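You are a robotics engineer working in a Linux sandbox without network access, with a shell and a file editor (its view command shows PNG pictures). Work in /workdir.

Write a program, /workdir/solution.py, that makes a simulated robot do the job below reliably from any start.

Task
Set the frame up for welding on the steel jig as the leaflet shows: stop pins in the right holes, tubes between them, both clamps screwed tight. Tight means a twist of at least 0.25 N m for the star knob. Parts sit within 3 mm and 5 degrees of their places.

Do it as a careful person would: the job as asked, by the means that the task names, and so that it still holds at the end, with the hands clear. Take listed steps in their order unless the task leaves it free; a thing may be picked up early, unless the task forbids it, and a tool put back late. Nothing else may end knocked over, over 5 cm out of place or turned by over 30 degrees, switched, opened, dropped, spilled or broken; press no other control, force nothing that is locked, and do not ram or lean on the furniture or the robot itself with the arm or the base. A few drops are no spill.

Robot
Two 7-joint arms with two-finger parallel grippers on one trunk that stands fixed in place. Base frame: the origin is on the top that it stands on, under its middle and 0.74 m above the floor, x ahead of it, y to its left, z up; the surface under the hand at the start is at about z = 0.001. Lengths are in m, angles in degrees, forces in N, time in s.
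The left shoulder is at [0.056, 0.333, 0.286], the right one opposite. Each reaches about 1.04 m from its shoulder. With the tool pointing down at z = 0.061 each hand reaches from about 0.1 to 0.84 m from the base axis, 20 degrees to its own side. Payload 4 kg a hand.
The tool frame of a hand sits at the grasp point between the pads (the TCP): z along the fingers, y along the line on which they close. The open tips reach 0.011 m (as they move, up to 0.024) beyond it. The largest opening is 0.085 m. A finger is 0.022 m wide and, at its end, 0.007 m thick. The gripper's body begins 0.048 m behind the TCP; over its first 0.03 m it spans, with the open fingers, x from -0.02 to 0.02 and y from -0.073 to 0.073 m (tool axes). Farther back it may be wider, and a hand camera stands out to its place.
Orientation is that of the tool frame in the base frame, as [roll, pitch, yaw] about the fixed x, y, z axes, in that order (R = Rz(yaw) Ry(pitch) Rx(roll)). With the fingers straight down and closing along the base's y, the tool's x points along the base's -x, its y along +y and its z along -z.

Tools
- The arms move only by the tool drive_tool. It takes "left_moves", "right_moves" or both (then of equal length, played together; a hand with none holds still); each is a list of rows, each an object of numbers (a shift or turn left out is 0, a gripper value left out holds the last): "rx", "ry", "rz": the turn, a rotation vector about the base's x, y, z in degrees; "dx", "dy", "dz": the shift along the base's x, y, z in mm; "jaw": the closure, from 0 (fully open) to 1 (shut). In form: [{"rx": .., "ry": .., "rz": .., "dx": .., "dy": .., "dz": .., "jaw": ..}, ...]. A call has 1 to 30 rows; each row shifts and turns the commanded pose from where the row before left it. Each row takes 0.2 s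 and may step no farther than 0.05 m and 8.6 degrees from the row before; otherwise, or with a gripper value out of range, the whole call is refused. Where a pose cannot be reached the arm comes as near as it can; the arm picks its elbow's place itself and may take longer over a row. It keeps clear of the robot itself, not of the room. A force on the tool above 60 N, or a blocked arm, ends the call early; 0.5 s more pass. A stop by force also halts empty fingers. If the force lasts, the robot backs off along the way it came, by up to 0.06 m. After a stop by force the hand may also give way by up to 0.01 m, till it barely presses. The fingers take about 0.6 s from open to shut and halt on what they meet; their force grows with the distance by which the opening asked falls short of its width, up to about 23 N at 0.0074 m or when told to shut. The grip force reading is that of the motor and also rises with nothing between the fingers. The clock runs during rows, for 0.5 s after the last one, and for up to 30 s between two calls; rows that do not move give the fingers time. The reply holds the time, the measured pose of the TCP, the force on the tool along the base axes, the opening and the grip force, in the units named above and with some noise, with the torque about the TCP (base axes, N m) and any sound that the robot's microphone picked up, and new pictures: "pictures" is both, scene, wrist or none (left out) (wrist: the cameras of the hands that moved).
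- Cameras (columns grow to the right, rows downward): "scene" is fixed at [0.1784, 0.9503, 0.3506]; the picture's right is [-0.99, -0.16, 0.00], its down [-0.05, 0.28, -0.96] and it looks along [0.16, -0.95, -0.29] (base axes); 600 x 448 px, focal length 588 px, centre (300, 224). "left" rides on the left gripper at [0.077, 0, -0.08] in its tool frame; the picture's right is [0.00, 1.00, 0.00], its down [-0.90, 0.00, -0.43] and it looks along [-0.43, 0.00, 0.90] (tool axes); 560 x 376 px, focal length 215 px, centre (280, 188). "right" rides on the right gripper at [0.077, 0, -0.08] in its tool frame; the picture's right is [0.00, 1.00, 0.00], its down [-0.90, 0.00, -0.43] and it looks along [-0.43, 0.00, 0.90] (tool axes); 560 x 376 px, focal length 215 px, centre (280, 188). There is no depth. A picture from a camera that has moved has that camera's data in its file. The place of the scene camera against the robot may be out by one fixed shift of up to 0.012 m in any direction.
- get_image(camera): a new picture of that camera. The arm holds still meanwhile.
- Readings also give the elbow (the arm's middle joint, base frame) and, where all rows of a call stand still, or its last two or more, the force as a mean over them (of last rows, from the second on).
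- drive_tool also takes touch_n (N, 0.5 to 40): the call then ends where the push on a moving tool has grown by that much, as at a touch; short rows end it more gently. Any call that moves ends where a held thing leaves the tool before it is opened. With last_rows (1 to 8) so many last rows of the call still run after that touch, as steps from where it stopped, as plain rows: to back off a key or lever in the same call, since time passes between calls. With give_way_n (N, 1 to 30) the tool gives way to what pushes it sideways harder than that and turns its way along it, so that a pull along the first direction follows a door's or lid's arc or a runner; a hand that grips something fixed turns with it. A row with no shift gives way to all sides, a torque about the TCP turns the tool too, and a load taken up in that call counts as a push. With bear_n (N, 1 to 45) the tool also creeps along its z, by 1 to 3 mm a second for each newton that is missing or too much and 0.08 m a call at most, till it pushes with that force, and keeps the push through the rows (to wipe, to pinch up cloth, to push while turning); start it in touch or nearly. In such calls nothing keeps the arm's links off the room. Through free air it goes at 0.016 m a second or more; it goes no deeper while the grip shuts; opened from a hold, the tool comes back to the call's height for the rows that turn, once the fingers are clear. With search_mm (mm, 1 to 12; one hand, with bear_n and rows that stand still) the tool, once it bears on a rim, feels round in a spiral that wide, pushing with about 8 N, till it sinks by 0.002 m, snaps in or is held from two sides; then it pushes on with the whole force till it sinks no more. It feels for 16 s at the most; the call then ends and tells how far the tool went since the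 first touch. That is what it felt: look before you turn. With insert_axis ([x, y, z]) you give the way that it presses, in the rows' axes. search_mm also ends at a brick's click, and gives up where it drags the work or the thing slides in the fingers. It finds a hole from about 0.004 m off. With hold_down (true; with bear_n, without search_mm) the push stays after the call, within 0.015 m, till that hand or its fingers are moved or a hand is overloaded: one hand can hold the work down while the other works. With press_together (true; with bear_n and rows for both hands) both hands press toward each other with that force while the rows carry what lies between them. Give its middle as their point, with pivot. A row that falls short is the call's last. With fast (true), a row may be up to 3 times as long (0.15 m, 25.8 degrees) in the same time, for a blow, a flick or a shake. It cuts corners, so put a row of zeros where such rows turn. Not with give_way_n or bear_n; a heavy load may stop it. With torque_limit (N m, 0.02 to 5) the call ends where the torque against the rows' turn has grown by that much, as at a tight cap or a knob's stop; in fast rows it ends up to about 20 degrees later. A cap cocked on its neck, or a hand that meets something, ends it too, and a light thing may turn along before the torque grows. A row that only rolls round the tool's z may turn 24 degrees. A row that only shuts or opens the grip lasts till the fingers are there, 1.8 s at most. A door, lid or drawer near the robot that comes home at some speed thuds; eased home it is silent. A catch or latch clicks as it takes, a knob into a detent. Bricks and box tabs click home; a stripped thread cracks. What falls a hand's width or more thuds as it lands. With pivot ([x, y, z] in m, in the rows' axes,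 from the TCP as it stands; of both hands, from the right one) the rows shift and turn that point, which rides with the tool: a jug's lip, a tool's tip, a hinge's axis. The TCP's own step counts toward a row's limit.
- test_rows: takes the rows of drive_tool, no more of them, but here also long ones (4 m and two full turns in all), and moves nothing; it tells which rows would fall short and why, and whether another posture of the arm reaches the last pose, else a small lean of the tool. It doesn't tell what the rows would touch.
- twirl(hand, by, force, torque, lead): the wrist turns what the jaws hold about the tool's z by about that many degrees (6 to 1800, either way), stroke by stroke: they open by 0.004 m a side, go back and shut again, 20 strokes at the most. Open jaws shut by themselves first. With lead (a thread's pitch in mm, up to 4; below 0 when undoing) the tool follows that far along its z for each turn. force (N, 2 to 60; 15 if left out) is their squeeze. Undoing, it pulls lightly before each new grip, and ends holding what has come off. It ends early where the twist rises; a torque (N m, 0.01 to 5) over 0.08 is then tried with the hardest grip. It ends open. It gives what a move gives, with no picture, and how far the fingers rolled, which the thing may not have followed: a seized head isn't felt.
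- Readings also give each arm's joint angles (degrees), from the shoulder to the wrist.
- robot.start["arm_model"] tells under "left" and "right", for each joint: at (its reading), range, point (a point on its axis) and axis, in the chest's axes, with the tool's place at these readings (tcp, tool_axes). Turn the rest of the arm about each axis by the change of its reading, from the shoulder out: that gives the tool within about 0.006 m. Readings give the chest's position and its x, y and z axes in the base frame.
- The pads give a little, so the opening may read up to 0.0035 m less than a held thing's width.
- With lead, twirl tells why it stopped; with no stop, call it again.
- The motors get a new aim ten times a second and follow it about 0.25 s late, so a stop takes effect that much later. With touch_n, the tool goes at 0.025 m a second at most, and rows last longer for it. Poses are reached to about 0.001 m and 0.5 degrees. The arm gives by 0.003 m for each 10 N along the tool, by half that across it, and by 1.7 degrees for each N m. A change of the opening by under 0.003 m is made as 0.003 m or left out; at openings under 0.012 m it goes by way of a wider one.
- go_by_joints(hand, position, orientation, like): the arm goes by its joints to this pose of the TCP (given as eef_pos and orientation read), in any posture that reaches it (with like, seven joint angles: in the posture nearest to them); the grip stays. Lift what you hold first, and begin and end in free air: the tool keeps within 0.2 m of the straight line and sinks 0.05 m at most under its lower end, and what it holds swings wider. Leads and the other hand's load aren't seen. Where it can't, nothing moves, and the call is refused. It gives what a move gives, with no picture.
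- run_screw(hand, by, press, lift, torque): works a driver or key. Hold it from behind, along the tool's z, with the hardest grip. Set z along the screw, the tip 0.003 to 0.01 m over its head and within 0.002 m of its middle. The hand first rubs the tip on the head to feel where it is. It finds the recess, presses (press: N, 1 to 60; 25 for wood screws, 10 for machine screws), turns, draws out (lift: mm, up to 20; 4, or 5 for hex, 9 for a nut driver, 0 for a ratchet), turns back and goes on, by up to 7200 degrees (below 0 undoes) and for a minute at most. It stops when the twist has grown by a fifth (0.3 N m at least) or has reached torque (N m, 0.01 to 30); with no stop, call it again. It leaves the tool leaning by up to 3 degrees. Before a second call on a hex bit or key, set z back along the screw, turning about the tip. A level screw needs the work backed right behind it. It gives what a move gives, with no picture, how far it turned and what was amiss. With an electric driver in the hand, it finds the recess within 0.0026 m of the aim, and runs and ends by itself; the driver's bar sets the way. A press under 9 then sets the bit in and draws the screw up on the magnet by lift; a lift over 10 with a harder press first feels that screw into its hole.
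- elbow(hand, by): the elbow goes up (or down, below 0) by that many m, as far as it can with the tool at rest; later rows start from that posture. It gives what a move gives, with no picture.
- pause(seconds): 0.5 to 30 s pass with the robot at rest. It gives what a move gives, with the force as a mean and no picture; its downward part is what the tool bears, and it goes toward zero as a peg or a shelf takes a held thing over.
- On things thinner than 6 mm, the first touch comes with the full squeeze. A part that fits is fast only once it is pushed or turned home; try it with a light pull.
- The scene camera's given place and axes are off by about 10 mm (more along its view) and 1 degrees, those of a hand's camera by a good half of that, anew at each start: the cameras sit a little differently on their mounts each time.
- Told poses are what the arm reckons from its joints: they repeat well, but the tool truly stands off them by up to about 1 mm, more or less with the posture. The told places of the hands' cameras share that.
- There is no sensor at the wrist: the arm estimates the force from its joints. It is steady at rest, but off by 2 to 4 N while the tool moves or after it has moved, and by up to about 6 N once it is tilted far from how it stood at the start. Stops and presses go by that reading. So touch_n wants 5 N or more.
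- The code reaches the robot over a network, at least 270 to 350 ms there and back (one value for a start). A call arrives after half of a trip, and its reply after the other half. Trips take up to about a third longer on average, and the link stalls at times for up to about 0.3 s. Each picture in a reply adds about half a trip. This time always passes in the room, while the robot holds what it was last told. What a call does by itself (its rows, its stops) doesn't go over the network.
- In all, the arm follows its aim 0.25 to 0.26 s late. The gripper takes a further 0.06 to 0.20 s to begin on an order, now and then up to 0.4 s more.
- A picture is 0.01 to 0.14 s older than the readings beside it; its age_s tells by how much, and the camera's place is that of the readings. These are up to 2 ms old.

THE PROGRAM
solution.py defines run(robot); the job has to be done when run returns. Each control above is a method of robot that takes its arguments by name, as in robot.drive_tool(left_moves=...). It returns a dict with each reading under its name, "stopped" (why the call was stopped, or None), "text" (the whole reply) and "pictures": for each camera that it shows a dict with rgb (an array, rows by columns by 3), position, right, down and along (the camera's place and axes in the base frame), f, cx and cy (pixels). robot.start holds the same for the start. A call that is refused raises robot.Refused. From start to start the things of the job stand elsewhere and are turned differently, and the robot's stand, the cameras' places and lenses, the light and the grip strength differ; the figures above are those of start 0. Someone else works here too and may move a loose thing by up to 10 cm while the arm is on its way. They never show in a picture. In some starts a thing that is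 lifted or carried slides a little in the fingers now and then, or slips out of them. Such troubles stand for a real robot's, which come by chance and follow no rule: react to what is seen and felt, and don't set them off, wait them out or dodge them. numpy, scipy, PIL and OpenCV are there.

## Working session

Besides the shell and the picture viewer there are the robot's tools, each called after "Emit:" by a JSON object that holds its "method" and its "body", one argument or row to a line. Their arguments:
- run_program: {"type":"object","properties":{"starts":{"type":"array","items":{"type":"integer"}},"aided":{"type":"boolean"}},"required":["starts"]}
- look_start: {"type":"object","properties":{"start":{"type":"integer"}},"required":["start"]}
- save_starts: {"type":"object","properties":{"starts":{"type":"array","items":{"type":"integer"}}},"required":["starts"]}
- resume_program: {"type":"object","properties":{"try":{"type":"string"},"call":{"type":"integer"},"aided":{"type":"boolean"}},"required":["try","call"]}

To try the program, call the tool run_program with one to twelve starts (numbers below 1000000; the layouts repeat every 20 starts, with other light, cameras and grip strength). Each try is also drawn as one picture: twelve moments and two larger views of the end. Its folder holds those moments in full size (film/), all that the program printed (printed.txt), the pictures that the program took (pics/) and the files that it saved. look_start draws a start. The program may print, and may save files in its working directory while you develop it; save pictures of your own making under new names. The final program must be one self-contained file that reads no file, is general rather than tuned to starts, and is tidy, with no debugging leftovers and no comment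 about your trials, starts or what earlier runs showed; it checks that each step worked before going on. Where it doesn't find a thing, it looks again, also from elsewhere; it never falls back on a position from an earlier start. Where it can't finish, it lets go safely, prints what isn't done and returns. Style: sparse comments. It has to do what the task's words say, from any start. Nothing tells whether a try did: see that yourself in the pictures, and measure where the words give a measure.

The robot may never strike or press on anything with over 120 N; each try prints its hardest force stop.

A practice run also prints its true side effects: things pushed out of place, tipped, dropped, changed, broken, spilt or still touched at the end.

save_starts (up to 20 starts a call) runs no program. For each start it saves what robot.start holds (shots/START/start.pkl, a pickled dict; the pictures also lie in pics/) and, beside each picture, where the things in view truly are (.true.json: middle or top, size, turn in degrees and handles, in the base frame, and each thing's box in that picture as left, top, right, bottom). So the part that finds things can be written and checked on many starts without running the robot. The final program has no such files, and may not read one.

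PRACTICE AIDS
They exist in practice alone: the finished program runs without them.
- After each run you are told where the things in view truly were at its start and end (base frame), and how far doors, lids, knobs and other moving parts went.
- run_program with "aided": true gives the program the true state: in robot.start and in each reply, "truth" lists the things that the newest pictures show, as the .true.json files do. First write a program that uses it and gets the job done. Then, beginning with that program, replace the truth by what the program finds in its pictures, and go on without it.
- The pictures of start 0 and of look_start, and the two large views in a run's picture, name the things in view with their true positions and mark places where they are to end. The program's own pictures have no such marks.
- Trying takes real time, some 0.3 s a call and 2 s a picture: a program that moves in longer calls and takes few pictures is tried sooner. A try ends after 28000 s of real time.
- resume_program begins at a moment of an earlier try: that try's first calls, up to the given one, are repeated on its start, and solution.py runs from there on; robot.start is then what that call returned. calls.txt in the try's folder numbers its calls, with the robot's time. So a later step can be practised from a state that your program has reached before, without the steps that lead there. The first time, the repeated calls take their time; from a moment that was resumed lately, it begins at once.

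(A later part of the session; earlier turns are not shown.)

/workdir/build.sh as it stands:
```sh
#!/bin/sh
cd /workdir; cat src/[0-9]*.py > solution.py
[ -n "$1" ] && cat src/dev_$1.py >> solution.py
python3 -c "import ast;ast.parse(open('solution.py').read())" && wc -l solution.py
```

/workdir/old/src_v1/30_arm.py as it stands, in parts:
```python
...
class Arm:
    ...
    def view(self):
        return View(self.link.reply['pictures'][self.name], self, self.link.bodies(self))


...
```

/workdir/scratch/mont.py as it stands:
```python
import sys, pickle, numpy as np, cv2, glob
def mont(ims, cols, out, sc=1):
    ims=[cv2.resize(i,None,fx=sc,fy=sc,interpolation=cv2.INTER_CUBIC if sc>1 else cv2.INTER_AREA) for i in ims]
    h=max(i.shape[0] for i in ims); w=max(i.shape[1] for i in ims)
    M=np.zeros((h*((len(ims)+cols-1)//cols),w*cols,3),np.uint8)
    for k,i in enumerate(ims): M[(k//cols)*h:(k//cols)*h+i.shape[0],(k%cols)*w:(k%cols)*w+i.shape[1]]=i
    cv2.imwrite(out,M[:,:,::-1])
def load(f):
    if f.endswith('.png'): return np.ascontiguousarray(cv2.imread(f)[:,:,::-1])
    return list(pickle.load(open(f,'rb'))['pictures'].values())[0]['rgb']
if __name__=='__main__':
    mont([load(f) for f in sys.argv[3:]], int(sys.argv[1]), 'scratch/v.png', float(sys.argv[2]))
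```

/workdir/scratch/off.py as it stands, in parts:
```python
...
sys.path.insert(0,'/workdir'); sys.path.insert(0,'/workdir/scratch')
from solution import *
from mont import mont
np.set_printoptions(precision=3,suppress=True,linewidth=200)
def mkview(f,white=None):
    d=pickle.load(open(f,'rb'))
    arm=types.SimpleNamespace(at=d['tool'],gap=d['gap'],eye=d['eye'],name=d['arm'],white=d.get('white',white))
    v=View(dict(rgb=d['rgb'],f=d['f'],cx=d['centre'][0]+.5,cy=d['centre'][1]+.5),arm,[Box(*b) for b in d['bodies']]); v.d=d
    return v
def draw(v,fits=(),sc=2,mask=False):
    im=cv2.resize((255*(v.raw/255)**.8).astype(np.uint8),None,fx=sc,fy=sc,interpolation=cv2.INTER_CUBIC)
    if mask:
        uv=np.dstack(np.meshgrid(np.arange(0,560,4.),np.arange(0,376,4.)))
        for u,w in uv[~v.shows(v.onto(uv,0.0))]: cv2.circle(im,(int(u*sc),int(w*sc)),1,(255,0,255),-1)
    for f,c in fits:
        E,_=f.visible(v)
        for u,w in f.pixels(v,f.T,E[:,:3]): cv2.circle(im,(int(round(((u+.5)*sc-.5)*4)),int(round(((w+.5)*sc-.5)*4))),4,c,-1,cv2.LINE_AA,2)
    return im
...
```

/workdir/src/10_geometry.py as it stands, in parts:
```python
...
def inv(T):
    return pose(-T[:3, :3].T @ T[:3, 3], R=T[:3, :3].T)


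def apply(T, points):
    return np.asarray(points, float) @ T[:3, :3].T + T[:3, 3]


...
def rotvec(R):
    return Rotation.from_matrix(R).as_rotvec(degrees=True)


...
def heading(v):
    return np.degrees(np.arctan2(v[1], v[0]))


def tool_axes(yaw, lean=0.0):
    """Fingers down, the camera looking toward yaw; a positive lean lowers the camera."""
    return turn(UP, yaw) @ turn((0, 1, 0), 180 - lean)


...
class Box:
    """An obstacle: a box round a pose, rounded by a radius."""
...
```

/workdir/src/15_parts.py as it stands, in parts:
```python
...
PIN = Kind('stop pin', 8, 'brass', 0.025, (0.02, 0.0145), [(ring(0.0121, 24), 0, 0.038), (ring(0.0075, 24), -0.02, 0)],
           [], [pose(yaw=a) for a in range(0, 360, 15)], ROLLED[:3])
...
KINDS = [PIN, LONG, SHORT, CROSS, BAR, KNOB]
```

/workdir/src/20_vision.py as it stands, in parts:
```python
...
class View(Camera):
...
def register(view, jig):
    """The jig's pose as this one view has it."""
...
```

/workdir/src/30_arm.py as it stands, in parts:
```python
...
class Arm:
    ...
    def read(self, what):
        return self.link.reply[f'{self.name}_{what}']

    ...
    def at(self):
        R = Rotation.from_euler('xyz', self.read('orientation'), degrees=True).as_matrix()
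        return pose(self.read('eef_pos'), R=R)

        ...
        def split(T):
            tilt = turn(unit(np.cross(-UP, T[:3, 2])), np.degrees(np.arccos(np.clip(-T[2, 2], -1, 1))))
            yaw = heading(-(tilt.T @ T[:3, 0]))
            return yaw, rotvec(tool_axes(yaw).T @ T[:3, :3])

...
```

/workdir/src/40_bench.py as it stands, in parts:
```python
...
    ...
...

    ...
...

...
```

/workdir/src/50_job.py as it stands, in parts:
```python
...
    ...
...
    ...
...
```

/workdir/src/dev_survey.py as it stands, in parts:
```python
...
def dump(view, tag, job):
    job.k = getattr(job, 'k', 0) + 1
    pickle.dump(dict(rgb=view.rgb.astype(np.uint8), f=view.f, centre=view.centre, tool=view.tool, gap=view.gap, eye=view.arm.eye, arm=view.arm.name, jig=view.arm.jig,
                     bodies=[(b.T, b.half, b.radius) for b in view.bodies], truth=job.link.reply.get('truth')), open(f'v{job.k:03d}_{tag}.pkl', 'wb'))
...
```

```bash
    """The robot, its newest readings and its two arms."""

    def __init__(self, robot):
        self.robot, self.reply = robot, robot.start
        self.arms = [Arm(self, 'right'), Arm(self, 'left')]

    def call(self, tool, **arguments):
        self.reply = getattr(self.robot, tool)(**arguments)
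        return self.reply

    def other(self, arm):
        return self.arms[arm is self.arms[0]]

    def trunk(self):
        return [Box.rod(np.zeros(3), UP * 0.05, 0.044), Box(pose((-0.015, 0, 0.09)), (0.094, 0.03, 0.022)),
                Box.rod(UP * 0.1, np.array([-0.17, 0, 0.8]), 0.025),
                *(Box.rod(arm.foot, arm.shoulder, 0.052) for arm in self.arms)]
E
sed -i 's/        like = self.posture(T)\[0\] \* \[-self.side, 1\] \* 1 if False else /        like = /' src/30_arm.py; grep -n "like =" src/30_arm.py
cat > src/40_bench.py <<'E'


class Part:
    def __init__(self, kind, T):
        self.kind, self.T = kind, T
        self.barred = []
        self.strayed = False

    @property
    def middle(self):
        return apply(self.T, self.kind.middle)


class Bench:
    """What is known of the work place, and the moves and looks that keep it known."""
    CELL = 0.005
    STATIONS = [(0, 0.33), (0.05, -0.33), (-0.2, -0.33), (-0.22, -0.05), (-0.2, 0.25), (0.22, 0.4),
                (-0.2, 0.5), (-0.4, -0.33), (0.25, -0.38), (0, 0), (0.03, 0.55), (-0.36, 0.12)]

    def __init__(self, robot):
        self.link = Link(robot)
        self.arms = self.link.arms
        self.jig = self.rack = None
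        self.leaflet = -0.32, 0.32
        self.parts = []
        self.cells = np.dstack([*np.mgrid[-0.55:0.42:self.CELL, -0.65:0.8:self.CELL]])
        self.bare = np.zeros(self.cells.shape[:2], bool)

    def stands(self):
        """The leaflet stand behind the jig, and the room kept for the next work place's."""
        if self.jig is None:
            return []
        return [Box(self.jig @ pose((0.165, (a + b) / 2, -PLATE_Z), R=turn((0, 1, 0), 27)) @ pose((0.08, 0, 0.14)),
                    (0.08, (b - a) / 2, 0.165)) for a, b in (self.leaflet, (0.57, 1.05))]

    def fixtures(self):
        boxes = [Box(pose((0, 0, -0.5)), (3, 3, 0.5))]
        if self.jig is None:
            return boxes + [Box(pose((0.9, 0, 0)), (0.45, 3, 0.28))]
        boxes += [Box(self.jig @ pose((0, 0, -PLATE_Z / 2)), (0.125, 0.175, PLATE_Z / 2))]
        boxes += [Box(self.jig @ pose((0, y, 0)), (0.004, 0.004, STUD_Z - PLATE_Z)) for y in (-0.05, 0.05)]
        return boxes + [self.rack] * (self.rack is not None)

    def things(self, without=None):
        held = [arm.held for arm in self.arms]
        return self.fixtures() + [box for part in self.parts if part is not without and part not in held
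                                  for box in part.kind.boxes(part.T)]

    def obstacles(self, without=None):
        wall = [] if self.jig is None else [Box(self.jig @ pose((0.91, 0, 0)), (0.5, 3, 3))]
        return self.things(without) + self.stands() + wall + self.link.trunk()

    def bareness(self, points):
        """The share of these points that lies over bench top known to be free."""
        at = np.round((apply(inv(self.jig), points)[:, :2] - self.cells[0, 0]) / self.CELL).astype(int)
        return self.bare[tuple(np.clip(at, 0, np.array(self.bare.shape) - 1).T)].mean()

    def way(self, arm, A, B, roll, balls, obstacles, margin):
        """The lowest route from A to B that passes everything, or None."""
        for height in np.arange(min(A[2, 3], B[2, 3]), 0.42, 0.012):
            for pace in (1, 3, 1 / 3):
                path = arm.route(A, B, height, roll, pace)
                across = [T for P, Q in zip(path[:-2], path[1:-1]) for T in (P, (P + Q) / 2, Q)]
                if (clearance(balls, across, obstacles) > margin
                        and all(0.247 < arm.posture(T)[1] < 0.732 for T in path)):
                    return path
        return None

    def travel(self, arm, T, gap=None):
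        """Takes a hand, with what it holds, to a pose; tells whether it found a way."""
        other = self.link.other(arm)
        if T is not self.rest(arm):
            self.park(other)
        balls = np.vstack([hand_balls(g) for g in (arm.gap, gap or arm.gap)])
        if arm.held:
            load = arm.held.kind.balls
            balls = np.vstack([balls, np.c_[apply(inv(arm.grasp), load[:, :3]), load[:, 3]]])
        obstacles = self.obstacles() + other.links()
        for again in (False, True):
            path = self.way(arm, arm.aim, T, arm.roll(), balls, obstacles, 0.007 if arm.held else 0.015)
            if path and arm.reaches(path):
                arm.move(path, 0.03 if arm.held else 0.048, gap)
                return True
            if arm.held or again or abs(arm.read('joint angles')[2]) < 15 or not arm.straighten():
                break
        return False

    @lru_cache
    def rest(self, arm):
        return pose(arm.foot + turn(UP, 62 * arm.side) @ (0.41, 0, 0.29), R=tool_axes(62 * arm.side + 180))

    def park(self, arm):
        rest = self.rest(arm)
        if apart(arm.aim, rest)[0] > 0.02 and not (self.travel(arm, rest) or arm.straighten(rest)):
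            raise Trouble(f'the {arm.name} arm cannot get out of the way')

    def screens(self, arm):
        return self.stands() + self.link.trunk() + self.link.other(arm).links() + arm.links()[:1]

    def look(self, arm):
        arm.move(arm.aim, pictures='wrist')
        return View(arm, self.link.reply['pictures'][arm.name], self.screens(arm))

    def look_at(self, points, height, unlike=(), arms=None):
        """A view of some points from above, not from where the views in unlike were taken."""
        middle, options = points.mean(0), []
        obstacles, balls, screens = self.obstacles(), hand_balls(Arm.FULL), self.stands() + self.link.trunk()
        for arm in arms or self.arms:
            roll = arm.roll()
            for yaw, (lean, slant) in product(range(0, 360, 30), ((0, 6), (0, 18), (0, 32), (-20, -8), (-20, 4))):
                R = tool_axes(yaw, lean)
                eye = middle + turn(UP, yaw) @ (-height * np.tan(np.radians(slant)), 0, height)
                T = pose(eye - R @ arm.eye[:3, 3], R=R)
                cost = arm.strain(T)
                if cost < np.inf and clearance(balls, T, obstacles) > 0.02:
                    steep = unit(eye - points)[:, 2] * Camera(arm, T, Arm.FULL, screens).shows(points)
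                    cost += (8 * (1 - steep.mean()) + abs(arm.posture(T)[0][6] - roll) / 400
                             + apart(T, arm.aim)[0] + sum(3 * ramp(np.linalg.norm(v.p - eye), 0.14, 0.04) for v in unlike))
                    options.append((cost, arm, T))
        for _, arm, T in sorted(options, key=lambda option: option[0])[:6]:
            if self.travel(arm, T, Arm.FULL):
                return self.look(arm)
        return None

    def around(self, middle, radius):
        return middle + np.c_[np.vstack([ring(radius, 12), ring(radius / 2, 6)]), np.zeros(18)]

    def find_the_jig(self):
        views = [View(arm, self.link.reply['pictures'][arm.name], []) for arm in self.arms]
        guess = max(map(find_jig, views), key=lambda found: found[1])[0]
        for arm in self.arms:
            arm.move(pose((min(arm.aim[0, 3], 0.44), arm.aim[1, 3], 0.33), R=arm.aim[:3, :3]))
        for middle in [guess[:3, 3], *((0.33, y, PLATE_Z) for y in (0, -0.25, 0.25, -0.5, 0.5))]:
            for _ in range(2):
                view = self.look_at(self.around(np.minimum(middle, (0.42, 1, 1)), 0.18), 0.38, views)
                if view is None:
                    break
                views.append(view)
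                jig, count = find_jig(view)
                if count > 26:
                    self.jig = jig
                    return view.arm
                if count < 14:
                    break
                middle = jig[:3, 3]
        raise Trouble('the jig was not found')

    def calibrate(self, arm):
        """Finds how the camera sits on the hand, and the jig to a fraction of a millimetre."""
        views, side = [], np.sign(arm.roll()) or 1
        obstacles, balls, holes = self.obstacles(), hand_balls(Arm.FULL), apply(self.jig, HOLES)
        for roll, height in ((115, 0.2), (60, 0.15), (0, 0.24), (-60, 0.15), (-115, 0.2), (-90, 0.27), (30, 0.2)):
            options = []
            for x, y in product((-0.12, -0.06, 0, 0.05), np.arange(-0.18, 0.19, 0.06)):
                p = apply(self.jig, (x, y, height - PLATE_Z))
                T = pose(p, R=tool_axes(heading(p - arm.foot) + 180 + side * roll))
                if arm.strain(T) < np.inf and clearance(balls, T, obstacles) > 0.02:
                    spread = min([0.14] + [np.linalg.norm(p[:2] - v.tool[:2, 3]) for v in views])
                    count = Camera(arm, T, Arm.FULL, []).shows(holes).sum()
                    options.append((arm.strain(T) - min(count, 24) / 6 - 14 * spread, T))
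            if options and self.travel(arm, min(options, key=lambda option: option[0])[1], Arm.FULL):
                views.append(self.look(arm))
            if len(views) >= 5:
                eye, jig, good = calibrate(views, arm.eye, self.jig)
                if good:
                    arm.eye, arm.jig, self.jig = eye, jig, jig
                    arm.white = plate_colour(views, jig)
                    return views
        raise Trouble(f'the {arm.name} camera could not be set by the jig')

    def find_the_leaflet(self, views):
        y = np.arange(-0.45, 0.45, 0.005)
        foot = apply(self.jig, np.c_[np.full_like(y, 0.181), y, np.full_like(y, 0.015 - PLATE_Z)])
        paper = 0
        for view in views:
            view.screens = view.screens[2:]
            paper = paper + view.shows(foot) * (1 - 2 * sample(view.tints['green'], view.project(foot)))
        middle = y[np.convolve(np.clip(paper, -1, 1), np.ones(85), 'same').argmax()]
        if abs(middle) < 0.2:
            self.leaflet = middle - 0.22, middle + 0.22

    def supports(self, kind, stance, middle, radius):
        """The heights on which a part may stand near a point."""
        near_jig = self.fixtures()[1].distance(middle) < radius
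        if kind is PIN and stance is kind.stances[0]:
            return [RACK_Z - 0.02] + [PLATE_Z - 0.02] * near_jig
        return [0] + [PLATE_Z] * near_jig

    def fit(self, kind, T, views, spread, without=None):
        seat = [Box(T @ pose((0, 0, -0.02)), (0.05, 0.05, 0.02))] if kind is PIN and T[2, 2] > 0.95 and T[2, 3] > 0.022 else []
        return Fit(kind, T, views, self.things(without)[1:] + seat).refine(spread)

    def plausible(self, fit, without=None):
        """Whether a fit is good and leaves the part outside everything else."""
        inner = apply(fit.T, fit.kind.middle + 0.6 * (fit.kind.skin[:, :3] - fit.kind.middle))
        inner = inner[inner[:, 2] > apply(fit.T, fit.kind.middle)[2] - 0.002]
        others = [box for box in self.obstacles(without) if box.half[0] != 0.004]
        return fit.good and clearance(np.c_[inner, np.zeros(len(inner))], SAME, others) > -0.003

    def scan(self, view, kinds, middle, radius):
        """Takes in the parts that stand upright in a view."""
        floor = apply(self.jig, np.dstack([self.cells, np.full(self.bare.shape, -PLATE_Z)]))
        seen = view.shows(floor) & (np.linalg.norm(floor - view.p, axis=2) < 0.55)
        self.bare |= seen & (sample(view.tints['green'], view.project(floor)) > 0.6)
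        for kind in kinds:
            stance = kind.stances[0]
            level = RACK_Z - 0.02 if kind is PIN else 0
            for T in candidates(view, kind, stance, level, middle, radius, 2 * kind.count + 2):
                if all(np.linalg.norm(part.T[:3, 3] - T[:3, 3]) > 0.015 for part in self.parts):
                    fit = self.fit(kind, T, [view], kind.level(3))
                    if fit.shown > 0.99 and self.plausible(fit) and self.missing(kind):
                        self.parts.append(Part(kind, fit.T))
        pins = np.array([part.T[:3, 3] for part in self.parts if part.kind is PIN and abs(part.T[2, 3] - RACK_Z) < 0.003])
        if len(pins) == PIN.count:
            (x, y), size, yaw = cv2.minAreaRect((pins[:, :2] * 1000).astype(np.float32))
            self.rack = Box(pose((x / 1000, y / 1000, RACK_Z / 2), yaw), (*(np.array(size) / 2000 + 0.029), RACK_Z / 2))

    def missing(self, kind):
        return kind.count - sum(part.kind is kind for part in self.parts)

    def survey(self):
        views = []
        for station in self.STATIONS * 2:
            kinds = [kind for kind in KINDS if self.missing(kind)]
            if not kinds:
                return
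            middle = apply(self.jig, (*station, -PLATE_Z))
            view = self.look_at(self.around(middle, 0.16), 0.36, views)
            if view:
                views.append(view)
                self.scan(view, kinds, middle, 0.27)
E
python3 - <<'E'
s=open('/workdir/src/10_geometry.py').read()
s=s.replace('from functools import cached_property\n','from functools import cached_property, lru_cache\nfrom itertools import product\n')
open('/workdir/src/10_geometry.py','w').write(s)
s=open('/workdir/src/15_parts.py').read()
s=s.replace('''    def __init__(self, name, colour, width, prisms, marks, symmetries, stances):
        self.name, self.colour, self.width, self.symmetries = name, colour, width, symmetries
''','''    def __init__(self, name, count, colour, width, hold, prisms, marks, symmetries, stances):
        self.name, self.count, self.colour, self.width = name, count, colour, width
        self.hold, self.symmetries = hold, symmetries
''')
s=s.replace('''        self.stances = [pose''','''        self.length = np.ptp(self.balls[:, 0])
        self.stances = [pose''')
s=s.replace('''    def boxes(self, T):''','''    def level(self, mm):
        """The spread of a search among level poses."""
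        return mm, mm, 0, 0, 0, min(mm * 0.1 / self.length, 12)

    def grasps(self):
        """Poses of the tool in the part's frame, with how much worse than the best each one is."""
        height, depth = self.hold
        offsets = [0] + [s * k for s in (0.02, 0.04, 0.06) for k in (1, -1) if s < self.length / 2 - 0.018]
        flips = (0,) if any(np.allclose(S, HALF) for S in self.symmetries) else (0, 180)
        for flip, lean, offset, short in product(flips, range(-90, 91, 15), offsets, (0, 0.005, 0.01, 0.015)):
            if depth - short > -0.0065:
                R = tool_axes(flip, lean)
                tcp = np.array([offset, 0, height]) + R[:, 2] * (depth - short - tip_reach(self.width))
                yield abs(lean) / 10 + abs(offset) * 80 + short * 250, pose(tcp, R=R)

    def boxes(self, T):''')
s=s.replace("'stop pin', 'brass', 0.025,","'stop pin', 8, 'brass', 0.025, (0.02, 0.0145),").replace("'long tube', 'steel', 0.025,","'long tube', 2, 'steel', 0.025, (0.0125, 0.0095),").replace("'short tube', 'steel', 0.025,","'short tube', 2, 'steel', 0.025, (0.0125, 0.0095),").replace("'cross tube', 'steel', 0.025,","'cross tube', 1, 'steel', 0.025, (0.0125, 0.0095),").replace("'clamp bar', 'red', 0.028,","'clamp bar', 2, 'red', 0.028, (0.0075, 0.0045),").replace("'star knob', 'black', 0.036,","'star knob', 2, 'black', 0.036, (0.0195, 0.0095),")
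s=s.replace("ring(0.0125, 24), 0, 0.038","ring(0.0121, 24), 0, 0.038")
open('/workdir/src/15_parts.py','w').write(s)
s=open('/workdir/src/25_fit.py').read()
s=s.replace('''        self.tint = np.concatenate(tints).mean()
''','''        self.tint = np.concatenate(tints).mean()
        self.good = self.agreement > 0.6 and self.tint > 0.45 and self.shown > 0.5
''')
open('/workdir/src/25_fit.py','w').write(s)
E
rm src/40_job.py
cat > src/50_job.py <<'E'


class Slot:
    """A place on the jig; entry is the height from which a part goes straight down into it."""

    def __init__(self, kind, p, yaw, entry):
        self.kind, self.nominal, self.entry = kind, pose(p, yaw), entry
        self.part = self.found = None
        self.tries = 0
        self.tight = False

    def __str__(self):
        return '{} at x = {:.0f} mm, y = {:.0f} mm on the jig'.format(self.kind.name, *self.nominal[:2, 3] * 1000)

    @property
    def done(self):
        return self.part is not None and (self.tight or self.kind is not KNOB)


class Job(Bench):
    NUDGES = np.array([(0, 0), (0, 0), (0, 1), (0, -1), (1, 0), (-1, 0), (1.2, 1.2), (-1.2, -1.2)]) * 0.001

    def __init__(self, robot):
        super().__init__(robot)
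        pins = [(x * u, y * v, 0) for y, x, (u, v) in product((-1, 1), (1, -1), ((0.05, 0.15), (0.1, 0.1)))]
        self.slots = ([Slot(PIN, p, 0, 0.02) for p in sorted(pins, key=lambda p: p[1])]
                      + [Slot(LONG, (0.0735 * s, 0, 0), 90 * s, 0.038) for s in (1, -1)]
                      + [Slot(SHORT, (0, 0.1235 * s, 0), 90 + 90 * s, 0.038) for s in (1, -1)]
                      + [Slot(CROSS, (0, 0, 0), 0, 0.025)]
                      + [Slot(BAR, (0, 0.05 * s, 0.025), 0, 0.027) for s in (1, -1)]
                      + [Slot(KNOB, (0, 0.05 * s, 0.049), 0, 0.004) for s in (1, -1)])

    def placed(self, kind):
        return [slot for slot in self.slots if slot.kind is kind and slot.part]

    def goal(self, slot):
        """Where on the jig to set a part down, given where its neighbours have come to lie."""
        goal, longs = slot.nominal, [other.found[:2, 3] - other.nominal[:2, 3] for other in self.placed(LONG)]
        if slot.kind is LONG:
            return goal @ pose((0, -0.001, 0))
        if slot.kind is SHORT and len(longs) == 2:
            s = np.sign(goal[1, 3])
            far, near = s * longs[0][1] - longs[0][0], s * longs[1][1] + longs[1][0]
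            return shifted(goal, ((near - far) / 2, s * (near + far + 0.003) / 4, 0))
        if slot.kind is CROSS and len(longs) == 2:
            return pose((*np.mean(longs, 0), 0), heading((0.13, longs[0][1] - longs[1][1])))
        return goal

    def stops(self, arm, part, T, G, gaps, obstacles):
        """The ways in which a hand can stand at a part lying at T, with cost, pose, opening and wrist roll."""
        found, own = [], part.kind.boxes(T)
        for S in part.kind.symmetries:
            tool = T @ S @ G
            if tool[2, 2] > -0.4 or abs(tool[2, 1]) > 0.6:
                continue
            cost = arm.strain(tool)
            if cost == np.inf or arm.strain(shifted(tool, UP * 0.07)) == np.inf:
                continue
            way = [shifted(tool, away(tool) * h) for h in (0, 0.012, 0.03, 0.06)]
            for k, gap in enumerate(part.kind.width + np.array(gaps)):
                balls = hand_balls(gap)
                if clearance(balls[balls[:, 3] > 0.005], tool, part.kind.boxes(T @ S)) < -0.001:
                    continue
                room = clearance(balls, way, obstacles)
                if room > 0.001:
                    crowd = ramp(clearance(balls[balls[:, 3] > 0.005], way, obstacles), 0.02, 0) + ramp(room, 0.0025, 0)
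                    found.append((cost + crowd + k / 2 + np.degrees(np.arccos(-tool[2, 2] * 0.9999)) / 30,
                                  tool, gap, arm.posture(tool)[0][6]))
                    break
        return found

    def plan(self, part, goal, upright=False):
        """The handiest arm, grip pose, opening and end pose for taking a part to a goal."""
        best, obstacles = (np.inf, None), self.obstacles(part)
        for base, G in sorted(part.kind.grasps(), key=lambda grasp: grasp[0]):
            if base >= best[0]:
                break
            if upright and G[2, 2] > -0.999:
                continue
            for arm in self.arms:
                picks = [pick for pick in self.stops(arm, part, part.T, G, (0.012, 0.007), obstacles)
                         if not any(a is arm and np.allclose(T, pick[1], atol=0.01) for a, T in part.barred)]
                drops = picks and self.stops(arm, part, goal, G, (0.006,), obstacles)
                for cost, pick, gap, roll in picks:
                    off, askew = apart(shifted(pick, UP * 0.1), arm.aim)
                    cost += base + off + askew / 300
                    if part.T[2, 3] < 0.002:
                        cost += 1 - self.bareness(apply(pick, hand_balls(gap + 0.006)[:12, :3] * [[[1, 1, 1]], [[1, -1, 1]]]).reshape(-1, 3))
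                    for more, drop, _, end in drops:
                        total = cost + more + abs(end - roll) / 150
                        if total < best[0]:
                            best = total, (arm, pick, gap, drop @ inv(G), G)
        return best[1]

    def spot(self, part, view):
        """Measures a part anew; tells whether it is still there."""
        level = abs(np.abs(part.T[2, :3]).max() - 1) < 1e-3
        for mm in (2, 6):
            fit = self.fit(part.kind, part.T, [view], part.kind.level(mm) if level else (mm, mm, mm, 3, 3, 3), part)
            if fit.good:
                part.T = fit.T
                return True
        return False

    def pick(self, part, plan):
        """Takes a part up by a plan; gives False if it turns out to lie otherwise."""
        arm, pick, gap, _, G = plan
        before, hover = part.T, 0.14 if part.kind is LONG else 0.085
        hovers = [shifted(pick, away(pick) * h) for h in (hover, hover - 0.03)]
        if not any(arm.strain(T) < np.inf and self.travel(arm, T, gap) for T in hovers):
            part.barred.append((arm, pick))
            return False
        if not self.spot(part, self.look(arm)):
            raise Gone(part, part.middle)
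        part.T = part.kind.alike(part.T, before)
        if part.kind is PIN and part.T[2, 2] > 0.99:
            part.T[:3, :3] = before[:3, :3]
        off, askew = apart(part.T, before)
        if off > 0.006 or askew > 8:
            return False
        pick = part.T @ inv(before) @ pick
        part.barred.append((arm, pick))
        if not arm.reaches([pick]):
            return False
        start = shifted(pick, away(pick) * 0.036)
        arm.move(start)
        arm.shift(pick[:3, 3] - arm.at[:3, 3], step=0.005, touch_n=9)
        if apart(arm.at, pick)[0] < 0.004:
            arm.grip(0)
            if abs(arm.gap - part.kind.width - 0.001) < 0.005:
                arm.held, part.barred = part, []
                arm.grasp = G @ pose(apply(inv(pick), arm.at[:3, 3]) * (1, 0, 1))
                return True
            arm.grip(gap)
        arm.move(shifted(pick, away(pick) * 0.06))
        return False

    def in_hand(self, arm, view):
        """Measures how the held part sits in the fingers."""
        for mm, degrees in ((2, 3), (5, 8), (12, 15)):
            fit = Fit(arm.held.kind, view.tool @ inv(arm.grasp), [view])
            if fit.refine((mm, 0.5, mm, 0.3, degrees, 0.3), view.tool).agreement > 0.6:
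                arm.grasp = inv(fit.T) @ view.tool
                return True
        return False

    def insert(self, arm, slot, end):
        """Brings the held part over its place and down into it."""
        kind = slot.kind
        turned = inv(self.jig @ self.goal(slot)) @ end
        inward = self.jig[:3, :3] @ slot.nominal[:3, 1] * 0.004 * (kind is LONG and not self.placed(SHORT))
        seat = arm.jig @ self.goal(slot) @ turned @ arm.grasp
        if not self.travel(arm, shifted(seat, inward + UP * (slot.entry + 0.016))):
            raise Trouble(f'no way to the place of the {slot}')
        for nudge in self.NUDGES:
            view = self.look(arm)
            self.in_hand(arm, view)
            seat = register(view, arm.jig) @ shifted(self.goal(slot), (*nudge, 0)) @ turned @ arm.grasp
            if inward.any():
                arm.move(shifted(seat, inward + UP * (slot.entry + 0.008)))
                if not arm.shift(-UP * (slot.entry - 0.003), step=0.005, touch_n=7):
                    arm.home_in(seat, (0.009, 0.007, 0.005, 0.003))
            else:
                arm.home_in(seat, slot.entry + np.array([0.011, 0.008, 0.005, 0.0025]))
            arm.shift(UP * (seat[2, 3] - 0.004 - arm.at[2, 3]), step=0.003, touch_n=6)
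            high = arm.at[2, 3] - seat[2, 3]
            if high < (0.0015 if kind in (CROSS, KNOB) else 0.004):
                return
            arm.move(shifted(seat, inward + UP * (slot.entry + 0.016)), step=0.02)
        raise Trouble(f'the {slot} does not go in')

    def release(self, arm):
        part, arm.held = arm.held, None
        part.T = arm.at @ inv(arm.grasp)
        arm.grip(arm.gap + 0.007)
        self.withdraw(arm, 0.13 if part.kind is LONG else 0.09)

    def withdraw(self, arm, by):
        heights = [h for h in np.arange(0.04, by + 0.001, 0.01) if arm.posture(shifted(arm.aim, UP * h))[1] < 0.73]
        arm.shift(away(arm.aim) * max(heights, default=0.04))

    def check(self, slot, part, view):
        """Measures a part at its place and books it there if it sits well."""
        jig = register(view, view.arm.jig)
        goal = jig @ self.goal(slot)
        fit = self.fit(part.kind, part.kind.alike(goal, part.T), [view], part.kind.level(1.5), part)
        found = part.kind.alike(inv(jig) @ fit.T, slot.nominal)
        off, askew = apart(found, slot.nominal)
        if fit.good:
            part.T = self.jig @ found
        if fit.good and off < 0.0025 and (askew < 3 or part.kind is PIN):
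            slot.part, slot.found = part, found
        elif not fit.good:
            raise Gone(part, goal[:3, 3])

    def tighten(self, arm, slot):
        """Screws the knob under the hand down until the twist has risen, and tries it once more."""
        part, arm.held = arm.held, None
        top, rose = arm.at[2, 3], 0
        for _ in range(6):
            reply = self.link.call('twirl', hand=arm.name, by=1080, force=15, torque=0.45, lead=1.25)
            arm.aim = arm.at
            rose = rose + 1 if 'rose to the torque' in (reply['stopped'] or '') else 0
            if rose > 1 and reply['fingers rolled'] < 15:
                break
        part.T = self.jig @ shifted(slot.nominal, -UP * 0.009)
        self.withdraw(arm, 0.08)
        if rose > 1 and top - arm.aim[2, 3] + 0.08 > 0.005:
            slot.part, slot.tight = part, True
        else:
            raise Gone(part, part.middle)

    def fill(self, slot):
        goal = self.jig @ self.goal(slot)
        booked = [other.part for other in self.slots]
        loose = [part for part in self.parts if part.kind is slot.kind and part not in booked]
        if not loose:
            raise Trouble(f'no {slot.kind.name} was found')
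        part = min(loose, key=lambda part: np.linalg.norm(part.middle - goal[:3, 3]) - part.strayed)
        for _ in range(6):
            plan = self.plan(part, goal, slot.kind is KNOB)
            if plan is None:
                raise Trouble(f'no grip for the {slot}')
            if self.pick(part, plan):
                break
        else:
            raise Trouble(f'the {slot.kind.name} could not be taken')
        arm = plan[0]
        part.strayed = True
        self.insert(arm, slot, plan[3])
        if slot.kind is KNOB:
            self.tighten(arm, slot)
        else:
            self.release(arm)
            self.check(slot, part, self.look(arm))

    def recover(self, trouble):
        """After a mishap: frees the hands and looks for the part that went astray."""
        for arm in self.arms:
            if arm.held and arm.gap < arm.held.kind.width - 0.014:
                trouble, arm.held = Gone(arm.held, arm.at[:3, 3]), None
                self.withdraw(arm, 0.08)
            elif arm.held:
                arm.shift(-UP * arm.at[2, 3], step=0.005, touch_n=6)
                part = arm.held
                self.release(arm)
                trouble = Gone(part, part.middle)
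        if isinstance(trouble, Gone):
            self.parts.remove(trouble.part)
            self.seek(trouble.part.kind, trouble.near)

    def seek(self, kind, near):
        views, near = [], near * (1, 1, 0)
        for radius, height in ((0.1, 0.26), (0.16, 0.34), (0.2, 0.38)):
            view = self.look_at(self.around(near, max(radius, kind.length / 2 + 0.03)), height, views)
            if view is None:
                continue
            views.append(view)
            fits = [self.fit(kind, T, [view], kind.level(3)) for stance in kind.stances
                    for level in self.supports(kind, stance, near, radius + 0.05)
                    for T in candidates(view, kind, stance, level, near, radius + 0.05, 4 + kind.count)
                    if all(np.linalg.norm(part.T[:3, 3] - T[:3, 3]) > 0.012 for part in self.parts)]
            fits = [fit for fit in fits if fit.shown > 0.7 and self.plausible(fit)]
            if fits:
                self.parts.append(Part(kind, max(fits, key=lambda fit: fit.agreement).T))
                self.parts[-1].strayed = True
                return
        self.survey()

    def work(self):
        first = self.find_the_jig()
        self.find_the_leaflet(self.calibrate(first) + self.calibrate(self.link.other(first)))
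        self.survey()
        for slot in self.slots:
            while not slot.done and slot.tries < 4:
                slot.tries += 1
                try:
                    self.fill(slot)
                except Trouble as trouble:
                    print('trouble:', trouble)
                    self.recover(trouble)
        for arm in self.arms:
            self.park(arm)
E
python3 - <<'E'
s=open('/workdir/src/30_arm.py').read()
s=s.replace('''class Arm:''','''class Gone(Trouble):
    def __init__(self, part, near):
        super().__init__(f'the {part.kind.name} is not where it was expected')
        self.part, self.near = part, near


class Arm:''',1)
open('/workdir/src/30_arm.py','w').write(s)
s=open('/workdir/src/10_geometry.py').read()
s=s.replace('''def ring(''','''def away(tool):
    """The steepest way up that lies in the plane between the fingers."""
    return unit(UP - tool[2, 1] * tool[:3, 1])


def ring(''',1)
open('/workdir/src/10_geometry.py','w').write(s)
E
cat > scratch/plan_off.py <<'E'
import pickle,sys,time
sys.path.insert(0,'/workdir/scratch')
from off import *
class Fake:
    Refused=Exception
    def __init__(s,d): s.start=d
K={k.name:k for k in KINDS}
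for s in map(int,sys.argv[1:]) if sys.argv[1:] else range(20):
    j=Job(Fake(pickle.load(open(f'/workdir/shots/{s}/start.pkl','rb')))); th=truth_of(s)
    pins=np.array([t['centre'] for t in th if t['name']=='stop pin' and t['size'][2]>.05]); c=(pins.max(0)+pins.min(0))/2-(0,.33,0)
    j.jig=pose((c[0],c[1],PLATE_Z)); j.leaflet=(-.14,.3) if s in(0,6) else (-.21,.23); j.bare[:]=True
    j.rack=Box(pose((c[0],c[1]+.33,.013)),(.122,.058,.013))
    for t in th:
        if t['name'] in K:
            k=K[t['name']]; j.parts.append(Part(k,pose((*t['centre'][:2],RACK_Z if k is PIN else 0),t['yaw']+90*(k is CROSS))))
    for a in j.arms: a.aim=j.rest(a)
    out=[];t0=time.time()
    for slot in j.slots:
        goal=j.jig@slot.nominal
        loose=[p for p in j.parts if p.kind is slot.kind and not p.strayed]
        if not loose: out.append('-'); continue
        p=min(loose,key=lambda p:np.linalg.norm(p.middle-goal[:3,3]))
        pl=j.plan(p,goal,slot.kind is KNOB)
        if pl is None: out.append(f'NONE:{p.kind.name}{p.T[:2,3]}')
        else:
            arm,pick,gap,end,G=pl; lean=round(np.degrees(np.arccos(-G[2,2]))); 
            A=pick;B=shifted(end@G,UP*(slot.entry+.016)); load=p.kind.balls
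            balls=np.vstack([hand_balls(p.kind.width),np.c_[apply(inv(G),load[:,:3]),load[:,3]]])
            path=j.way(arm,A,B,arm.posture(A)[0][6],balls,j.obstacles(p),.007)
            out.append(arm.name[0]+(f'{lean}d' if lean else '')+(f'o{G[0,3]*1000:.0f}' if abs(G[0,3])>.001 else '')+('n' if gap<p.kind.width+.01 else '')+(':%.0f'%(100*(max(T[2,3] for T in path))) if path else ':NOWAY'))
            arm.aim=B; o=j.link.other(arm); o.aim=j.rest(o)
        p.T=goal; p.strayed=True
    print(s,' '.join(out),round(time.time()-t0))
E
./build.sh; cd scratch; python3 plan_off.py
```

```text
167:        like = self.posture(T)[0] * np.resize([-self.side, 1], 7)
1311 solution.py
0 l:10 l:10 l:10 r:10 l:10 l15do-2:10 l:10 l:10 r:12 r:12 r:12 r:12 r:12 l:13 l:13 l:14 - 6
1 l:10 l:15 l:10 l:10 l:10 l:10 l:10 l:10 l:12 l:12 r:12 r:12 r:12 l:13 l:13 l:14 - 4
2 r:10 r:11 l:10 l:10 l:10 l:10 l:10 l:10 r:12 r:12 r:12 r:12 r:12 r15do-25:13 r:13 l:14 - 6
3 l:10 l:10 l:10 r:10 l:10 l15do-2:10 l:10 l:10 l:12 l:12 r:12 r:12 r:12 lo-20:15 l:13 l:16 - 5
4 l:10 l:10 l:10 r:10 l:10 l15do-2:10 l:10 l:10 r:12 r:12 r:12 r:12 r:12 l:13 lo20:13 - - 5
5 l:10 l:15 l:10 l:10 l:10 l:10 l:10 l:10 l:12 l:12 l:12 r:12 r:12 l:13 r:13 r:14 - 5
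6 l:10 r:10 l:10 r:10 l:10 r:10 l:10 l15do-2:10 r:12 r:12 r:12 l:12 ro-20:12 l:13 l:NOWAY l:14 - 7
7 r:10 r:11 l:10 l:10 l:10 l:10 l:10 l:10 l:12 r:12 r:12 r:12 r:12 r:13 r30do-12:13 r:14 - 6
8 l:10 l:10 l:10 r:10 l:10 l15do-2:10 l:10 l:10 l:12 r:12 r:12 r:12 r:12 l:13 r15do-5:13 l:14 - 7
9 r:10 r:15 r:10 r15do-2:10 r:10 r:10 r:10 r:10 r:12 r:12 r:12 r:12 r:12 r15do-45:13 r:13 r:14 - 6
10 r:10 l:10 r:10 l:10 l:10 r:10 r:10 r:10 r15do4:12 r:12 r:12 r:12 r:12 ro-20:13 r15do-25:13 l:14 - 5
11 l:10 l:10 l:10 l15do-2:10 l:10 l:10 l:10 l:10 l:12 l:12 r:12 r:12 r:12 r:13 l:13 NONE:star knob[0.625 0.305] - 5
12 r:10 l:10 r:10 l:10 l:10 r:10 r:10 r:10 r:12 NONE:long tube[ 0.227 -0.445] r:12 ro20:12 r:12 r:13 ro-20:13 l:14 - 6
13 l:10 l:10 l:10 r:10 l:10 l15do-2:10 l:10 l:10 r:13 r:12 r:12 r:12 r:12 l:13 r15do-5:13 r:14 - 7
14 l:10 l:15 l:10 l:10 l:10 l:10 l:10 l:10 r:12 l:12 l:12 r:12 r:12 l:13 l:13 l:15 - 5
15 r:10 r:12 l:10 l:10 l:10 l:10 l:10 l:10 l:12 lo-20n:12 r:12 r:12 r:12 r:13 r15do-25:13 l:14 - 6
16 r:10 l:10 r:10 l:10 l:10 r:10 r:10 r:10 r:12 r:12 r:12 r:12 r:12 r15do-5:13 r30do-12:13 l:14 - 5
17 l:10 l:10 l:10 l:10 l:10 r:10 l:10 l:10 l:12 l:12 r:12 r:12 r:12 l:13 r:13 NONE:star knob[0.225 0.4  ] - 5
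18 l:10 l:15 l:10 l:10 l:10 l:10 l:10 l:10 r:12 l:12 r:12 r:12 r:12 r:13 l:13 r:14 - 4
19 l:10 l:10 l:10 r:10 l:10 l15do-2:10 l:10 l:10 r:12 r:12 r:12 r:12 r:12 l:13 lo20:13 - - 5
```

```bash
cd /workdir && rm src/dev_survey.py && cat > src/90_run.py <<'E'


def run(robot):
    job = Job(robot)
    try:
        job.work()
    except (Trouble, robot.Refused) as trouble:
        print('stopped:', trouble)
    for slot in job.slots:
        if not slot.done:
            print('not done:', slot)
E
cat > src/dev_log.py <<'E'


import pickle, time, traceback
np.set_printoptions(precision=4, suppress=True, linewidth=200)
_log = open('log.txt', 'w'); _S = {}
def L(*a):
    print(f"[{_S['rec'].n} {_S['rec'].clock:.0f}s]", *a, file=_log, flush=True)
def P(T):
    return '(%.1f %.1f %.1f y%.1f t%.1f)' % (*(T[:3, 3] * 1000), heading(T[:, 0]), np.degrees(np.arccos(np.clip(abs(T[2, 2]), 0, 1))) if T[2, 2] < -0.5 and False else np.degrees(np.arccos(np.clip(T[2, 2], -1, 1))))
class Rec:
    def __init__(s, robot):
        s._r = robot; s.start = robot.start; s.Refused = robot.Refused; s.n = 0; s.clock = 0; _S['rec'] = s; s.truth = None
    def __getattr__(s, name):
        def call(**kw):
            s.n += 1
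            try: r = getattr(s._r, name)(**kw)
            except s.Refused as e:
                L('  # REFUSED', name, str(e)[:300]); raise
            s.clock = r.get('clock', s.clock); s.truth = r.get('truth') or s.truth
            extra = [l for l in r['text'].split('\n') if l and not l.startswith(('left_', 'right_', 'chest', 'clock', 'right joints', 'left joints', 'taken', 'stops so')) and 'as much as was asked' not in l]
            if name == 'test_rows' and 'short' in r['text'] or name != 'test_rows' and extra: L('  #', name, str(extra)[:330])
            if name == 'go_by_joints': L('  # joints', kw['hand'], np.round(kw['like']), r[kw['hand'] + '_joint angles'])
            return r
        return call
def _wrap(cls, name, after):
    f = getattr(cls, name)
    def g(self, *a, **k):
        try: r = f(self, *a, **k)
        except Trouble as t:
            L(name, 'raised', t); raise
        after(self, r, *a, **k); return r
    setattr(cls, name, g)
def _dump(job, view, arm):
    who = [f.name for f in traceback.extract_stack() if f.name not in ('g', '_dump', 'look', 'look_at')][-1]
    n = _S['rec'].n; _S['view'] = n
    pickle.dump(dict(png=cv2.imencode('.png', view.raw.astype(np.uint8))[1], f=arm.focal, centre=arm.centre, tool=view.tool, gap=arm.gap, eye=arm.eye, arm=arm.name, jig=arm.jig, white=arm.white, wjig=job.jig,
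                     bodies=[(b.T, b.half, b.radius) for b in job.screens(arm)], truth=_S['rec'].truth, held=arm.held and arm.held.kind.name, grasp=arm.grasp,
                     rack=job.rack and (job.rack.T, job.rack.half), parts=[(p.kind.name, p.T, p is arm.held) for p in job.parts]), open(f'v{n:04d}_{who}.pkl', 'wb'))
    if who not in ('insert', 'fill'): L('  view', who, arm.name, view.p.round(3), np.round(arm.read('joint angles')).astype(int))
def _terr(kind, T):
    tr = [t for t in _S['rec'].truth or [] if t['name'] == kind.name]
    if not tr: return ''
    m = apply(T, kind.middle); t = min(tr, key=lambda t: np.linalg.norm(m - t['centre']))
    return f"err{((m - t['centre']) * 1000).round(1)} yaw{t['yaw']} tilt{t.get('tilt')}" if np.linalg.norm(m - t['centre']) < 0.1 else 'no truth'
def _fit(f, r, *a, **k):
    who = [x.name for x in traceback.extract_stack() if x.name not in ('g', '_fit', 'fit', '<listcomp>')][-1]
    if who != 'scan' and (who != 'seek' or f.agreement > 0.45): L('   fit', who, f.kind.name, P(f.T), 'sh%.2f ag%.2f ti%.2f' % (f.shown, f.agreement, f.tint), _terr(f.kind, f.T))
_wrap(Bench, 'look', _dump); _wrap(Fit, 'refine', _fit)
_wrap(Bench, 'calibrate', lambda j, r, arm: L('calibrated', arm.name, len(r), P(arm.jig), arm.eye[:3, 3], arm.white))
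_wrap(Bench, 'find_the_leaflet', lambda j, r, v: L('leaflet', np.round(j.leaflet, 3)))
_wrap(Bench, 'survey', lambda j, r: [L('  part', p.kind.name, P(p.T), _terr(p.kind, p.T)) for p in j.parts if not p.strayed and p.kind is not PIN] and L('missing', [(k.name, j.missing(k)) for k in KINDS if j.missing(k)]))
_wrap(Bench, 'travel', lambda j, r, arm, T, gap=None: r or L('  no travel', arm.name, P(T), arm.read('joint angles')))
_wrap(Job, 'plan', lambda j, r, part, *a, **k: L('plan', part.kind.name, P(part.T), r and (r[0].name, P(r[1]), round(r[2], 4), 'G', r[4][:3, 3].round(3))))
_wrap(Job, 'pick', lambda j, r, part, plan: L('pick', r, 'gap', plan[0].gap))
_wrap(Job, 'in_hand', lambda j, r, arm, v: L('  in hand', r, P(inv(arm.grasp)), rotvec(arm.grasp[:3, :3] @ tool_axes(round(heading(-arm.grasp[:, 0]) / 15) * 15).T).round(1), 'jig', P(inv(arm.jig) @ register(v, arm.jig))))
def _home(a, r, T, h): _S['seat'] = T; L('  homed', ((a.at[:3, 3] - T[:3, 3]) * 1000).round(1), rotvec(a.at[:3, :3] @ T[:3, :3].T).round(2), np.round(a.read('joint angles')).astype(int))
_wrap(Arm, 'home_in', _home)
def _shift(a, r, by, **o):
    if 'touch_n' in o and a.held and 'seat' in _S: L('  down', r, ((a.at[:3, 3] - _S['seat'][:3, 3]) * 1000).round(1), a.read('wrist_force'))
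_wrap(Arm, 'shift', _shift)
_wrap(Job, 'check', lambda j, r, slot, part, v: L('CHECK', slot, slot.part is not None, P(inv(j.jig @ slot.nominal) @ part.T)))
for _n in ('insert', 'fill', 'recover', 'seek', 'tighten'): _wrap(Job, _n, lambda *a, **k: None)
_run = run
def run(robot):
    rec = Rec(robot); t = time.process_time()
    try: _run(rec)
    finally: L('end, cpu', round(time.process_time() - t)); print('clock', rec.clock)
E
./build.sh log; python3 - <<'E'
s=open('/workdir/scratch/off.py').read()
a=s.index('def mkview'); b=s.index('def draw')
s=s[:a]+'''K={k.name:k for k in KINDS}
def mkview(f,white=None):
    d=pickle.load(open(f,'rb'))
    rgb=cv2.imdecode(d['png'],1) if 'png' in d else d['rgb']
    arm=types.SimpleNamespace(at=d['tool'],gap=d['gap'],eye=d['eye'],name=d['arm'],white=d.get('white',white),focal=d['f'],centre=d['centre'],size=np.array([560,376]),jig=d['jig'])
    v=View(arm,dict(rgb=rgb),[Box(*b) for b in d['bodies']]); v.d=d
    return v
'''+s[b:]
open('/workdir/scratch/off.py','w').write(s)
E
sed -i 's/^from solution import \*/import importlib.util\nexec("".join(open(f).read() for f in sorted(glob.glob("\/workdir\/src\/[0-9]*.py"))))/' scratch/off.py
```

```text
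1389 solution.py
```

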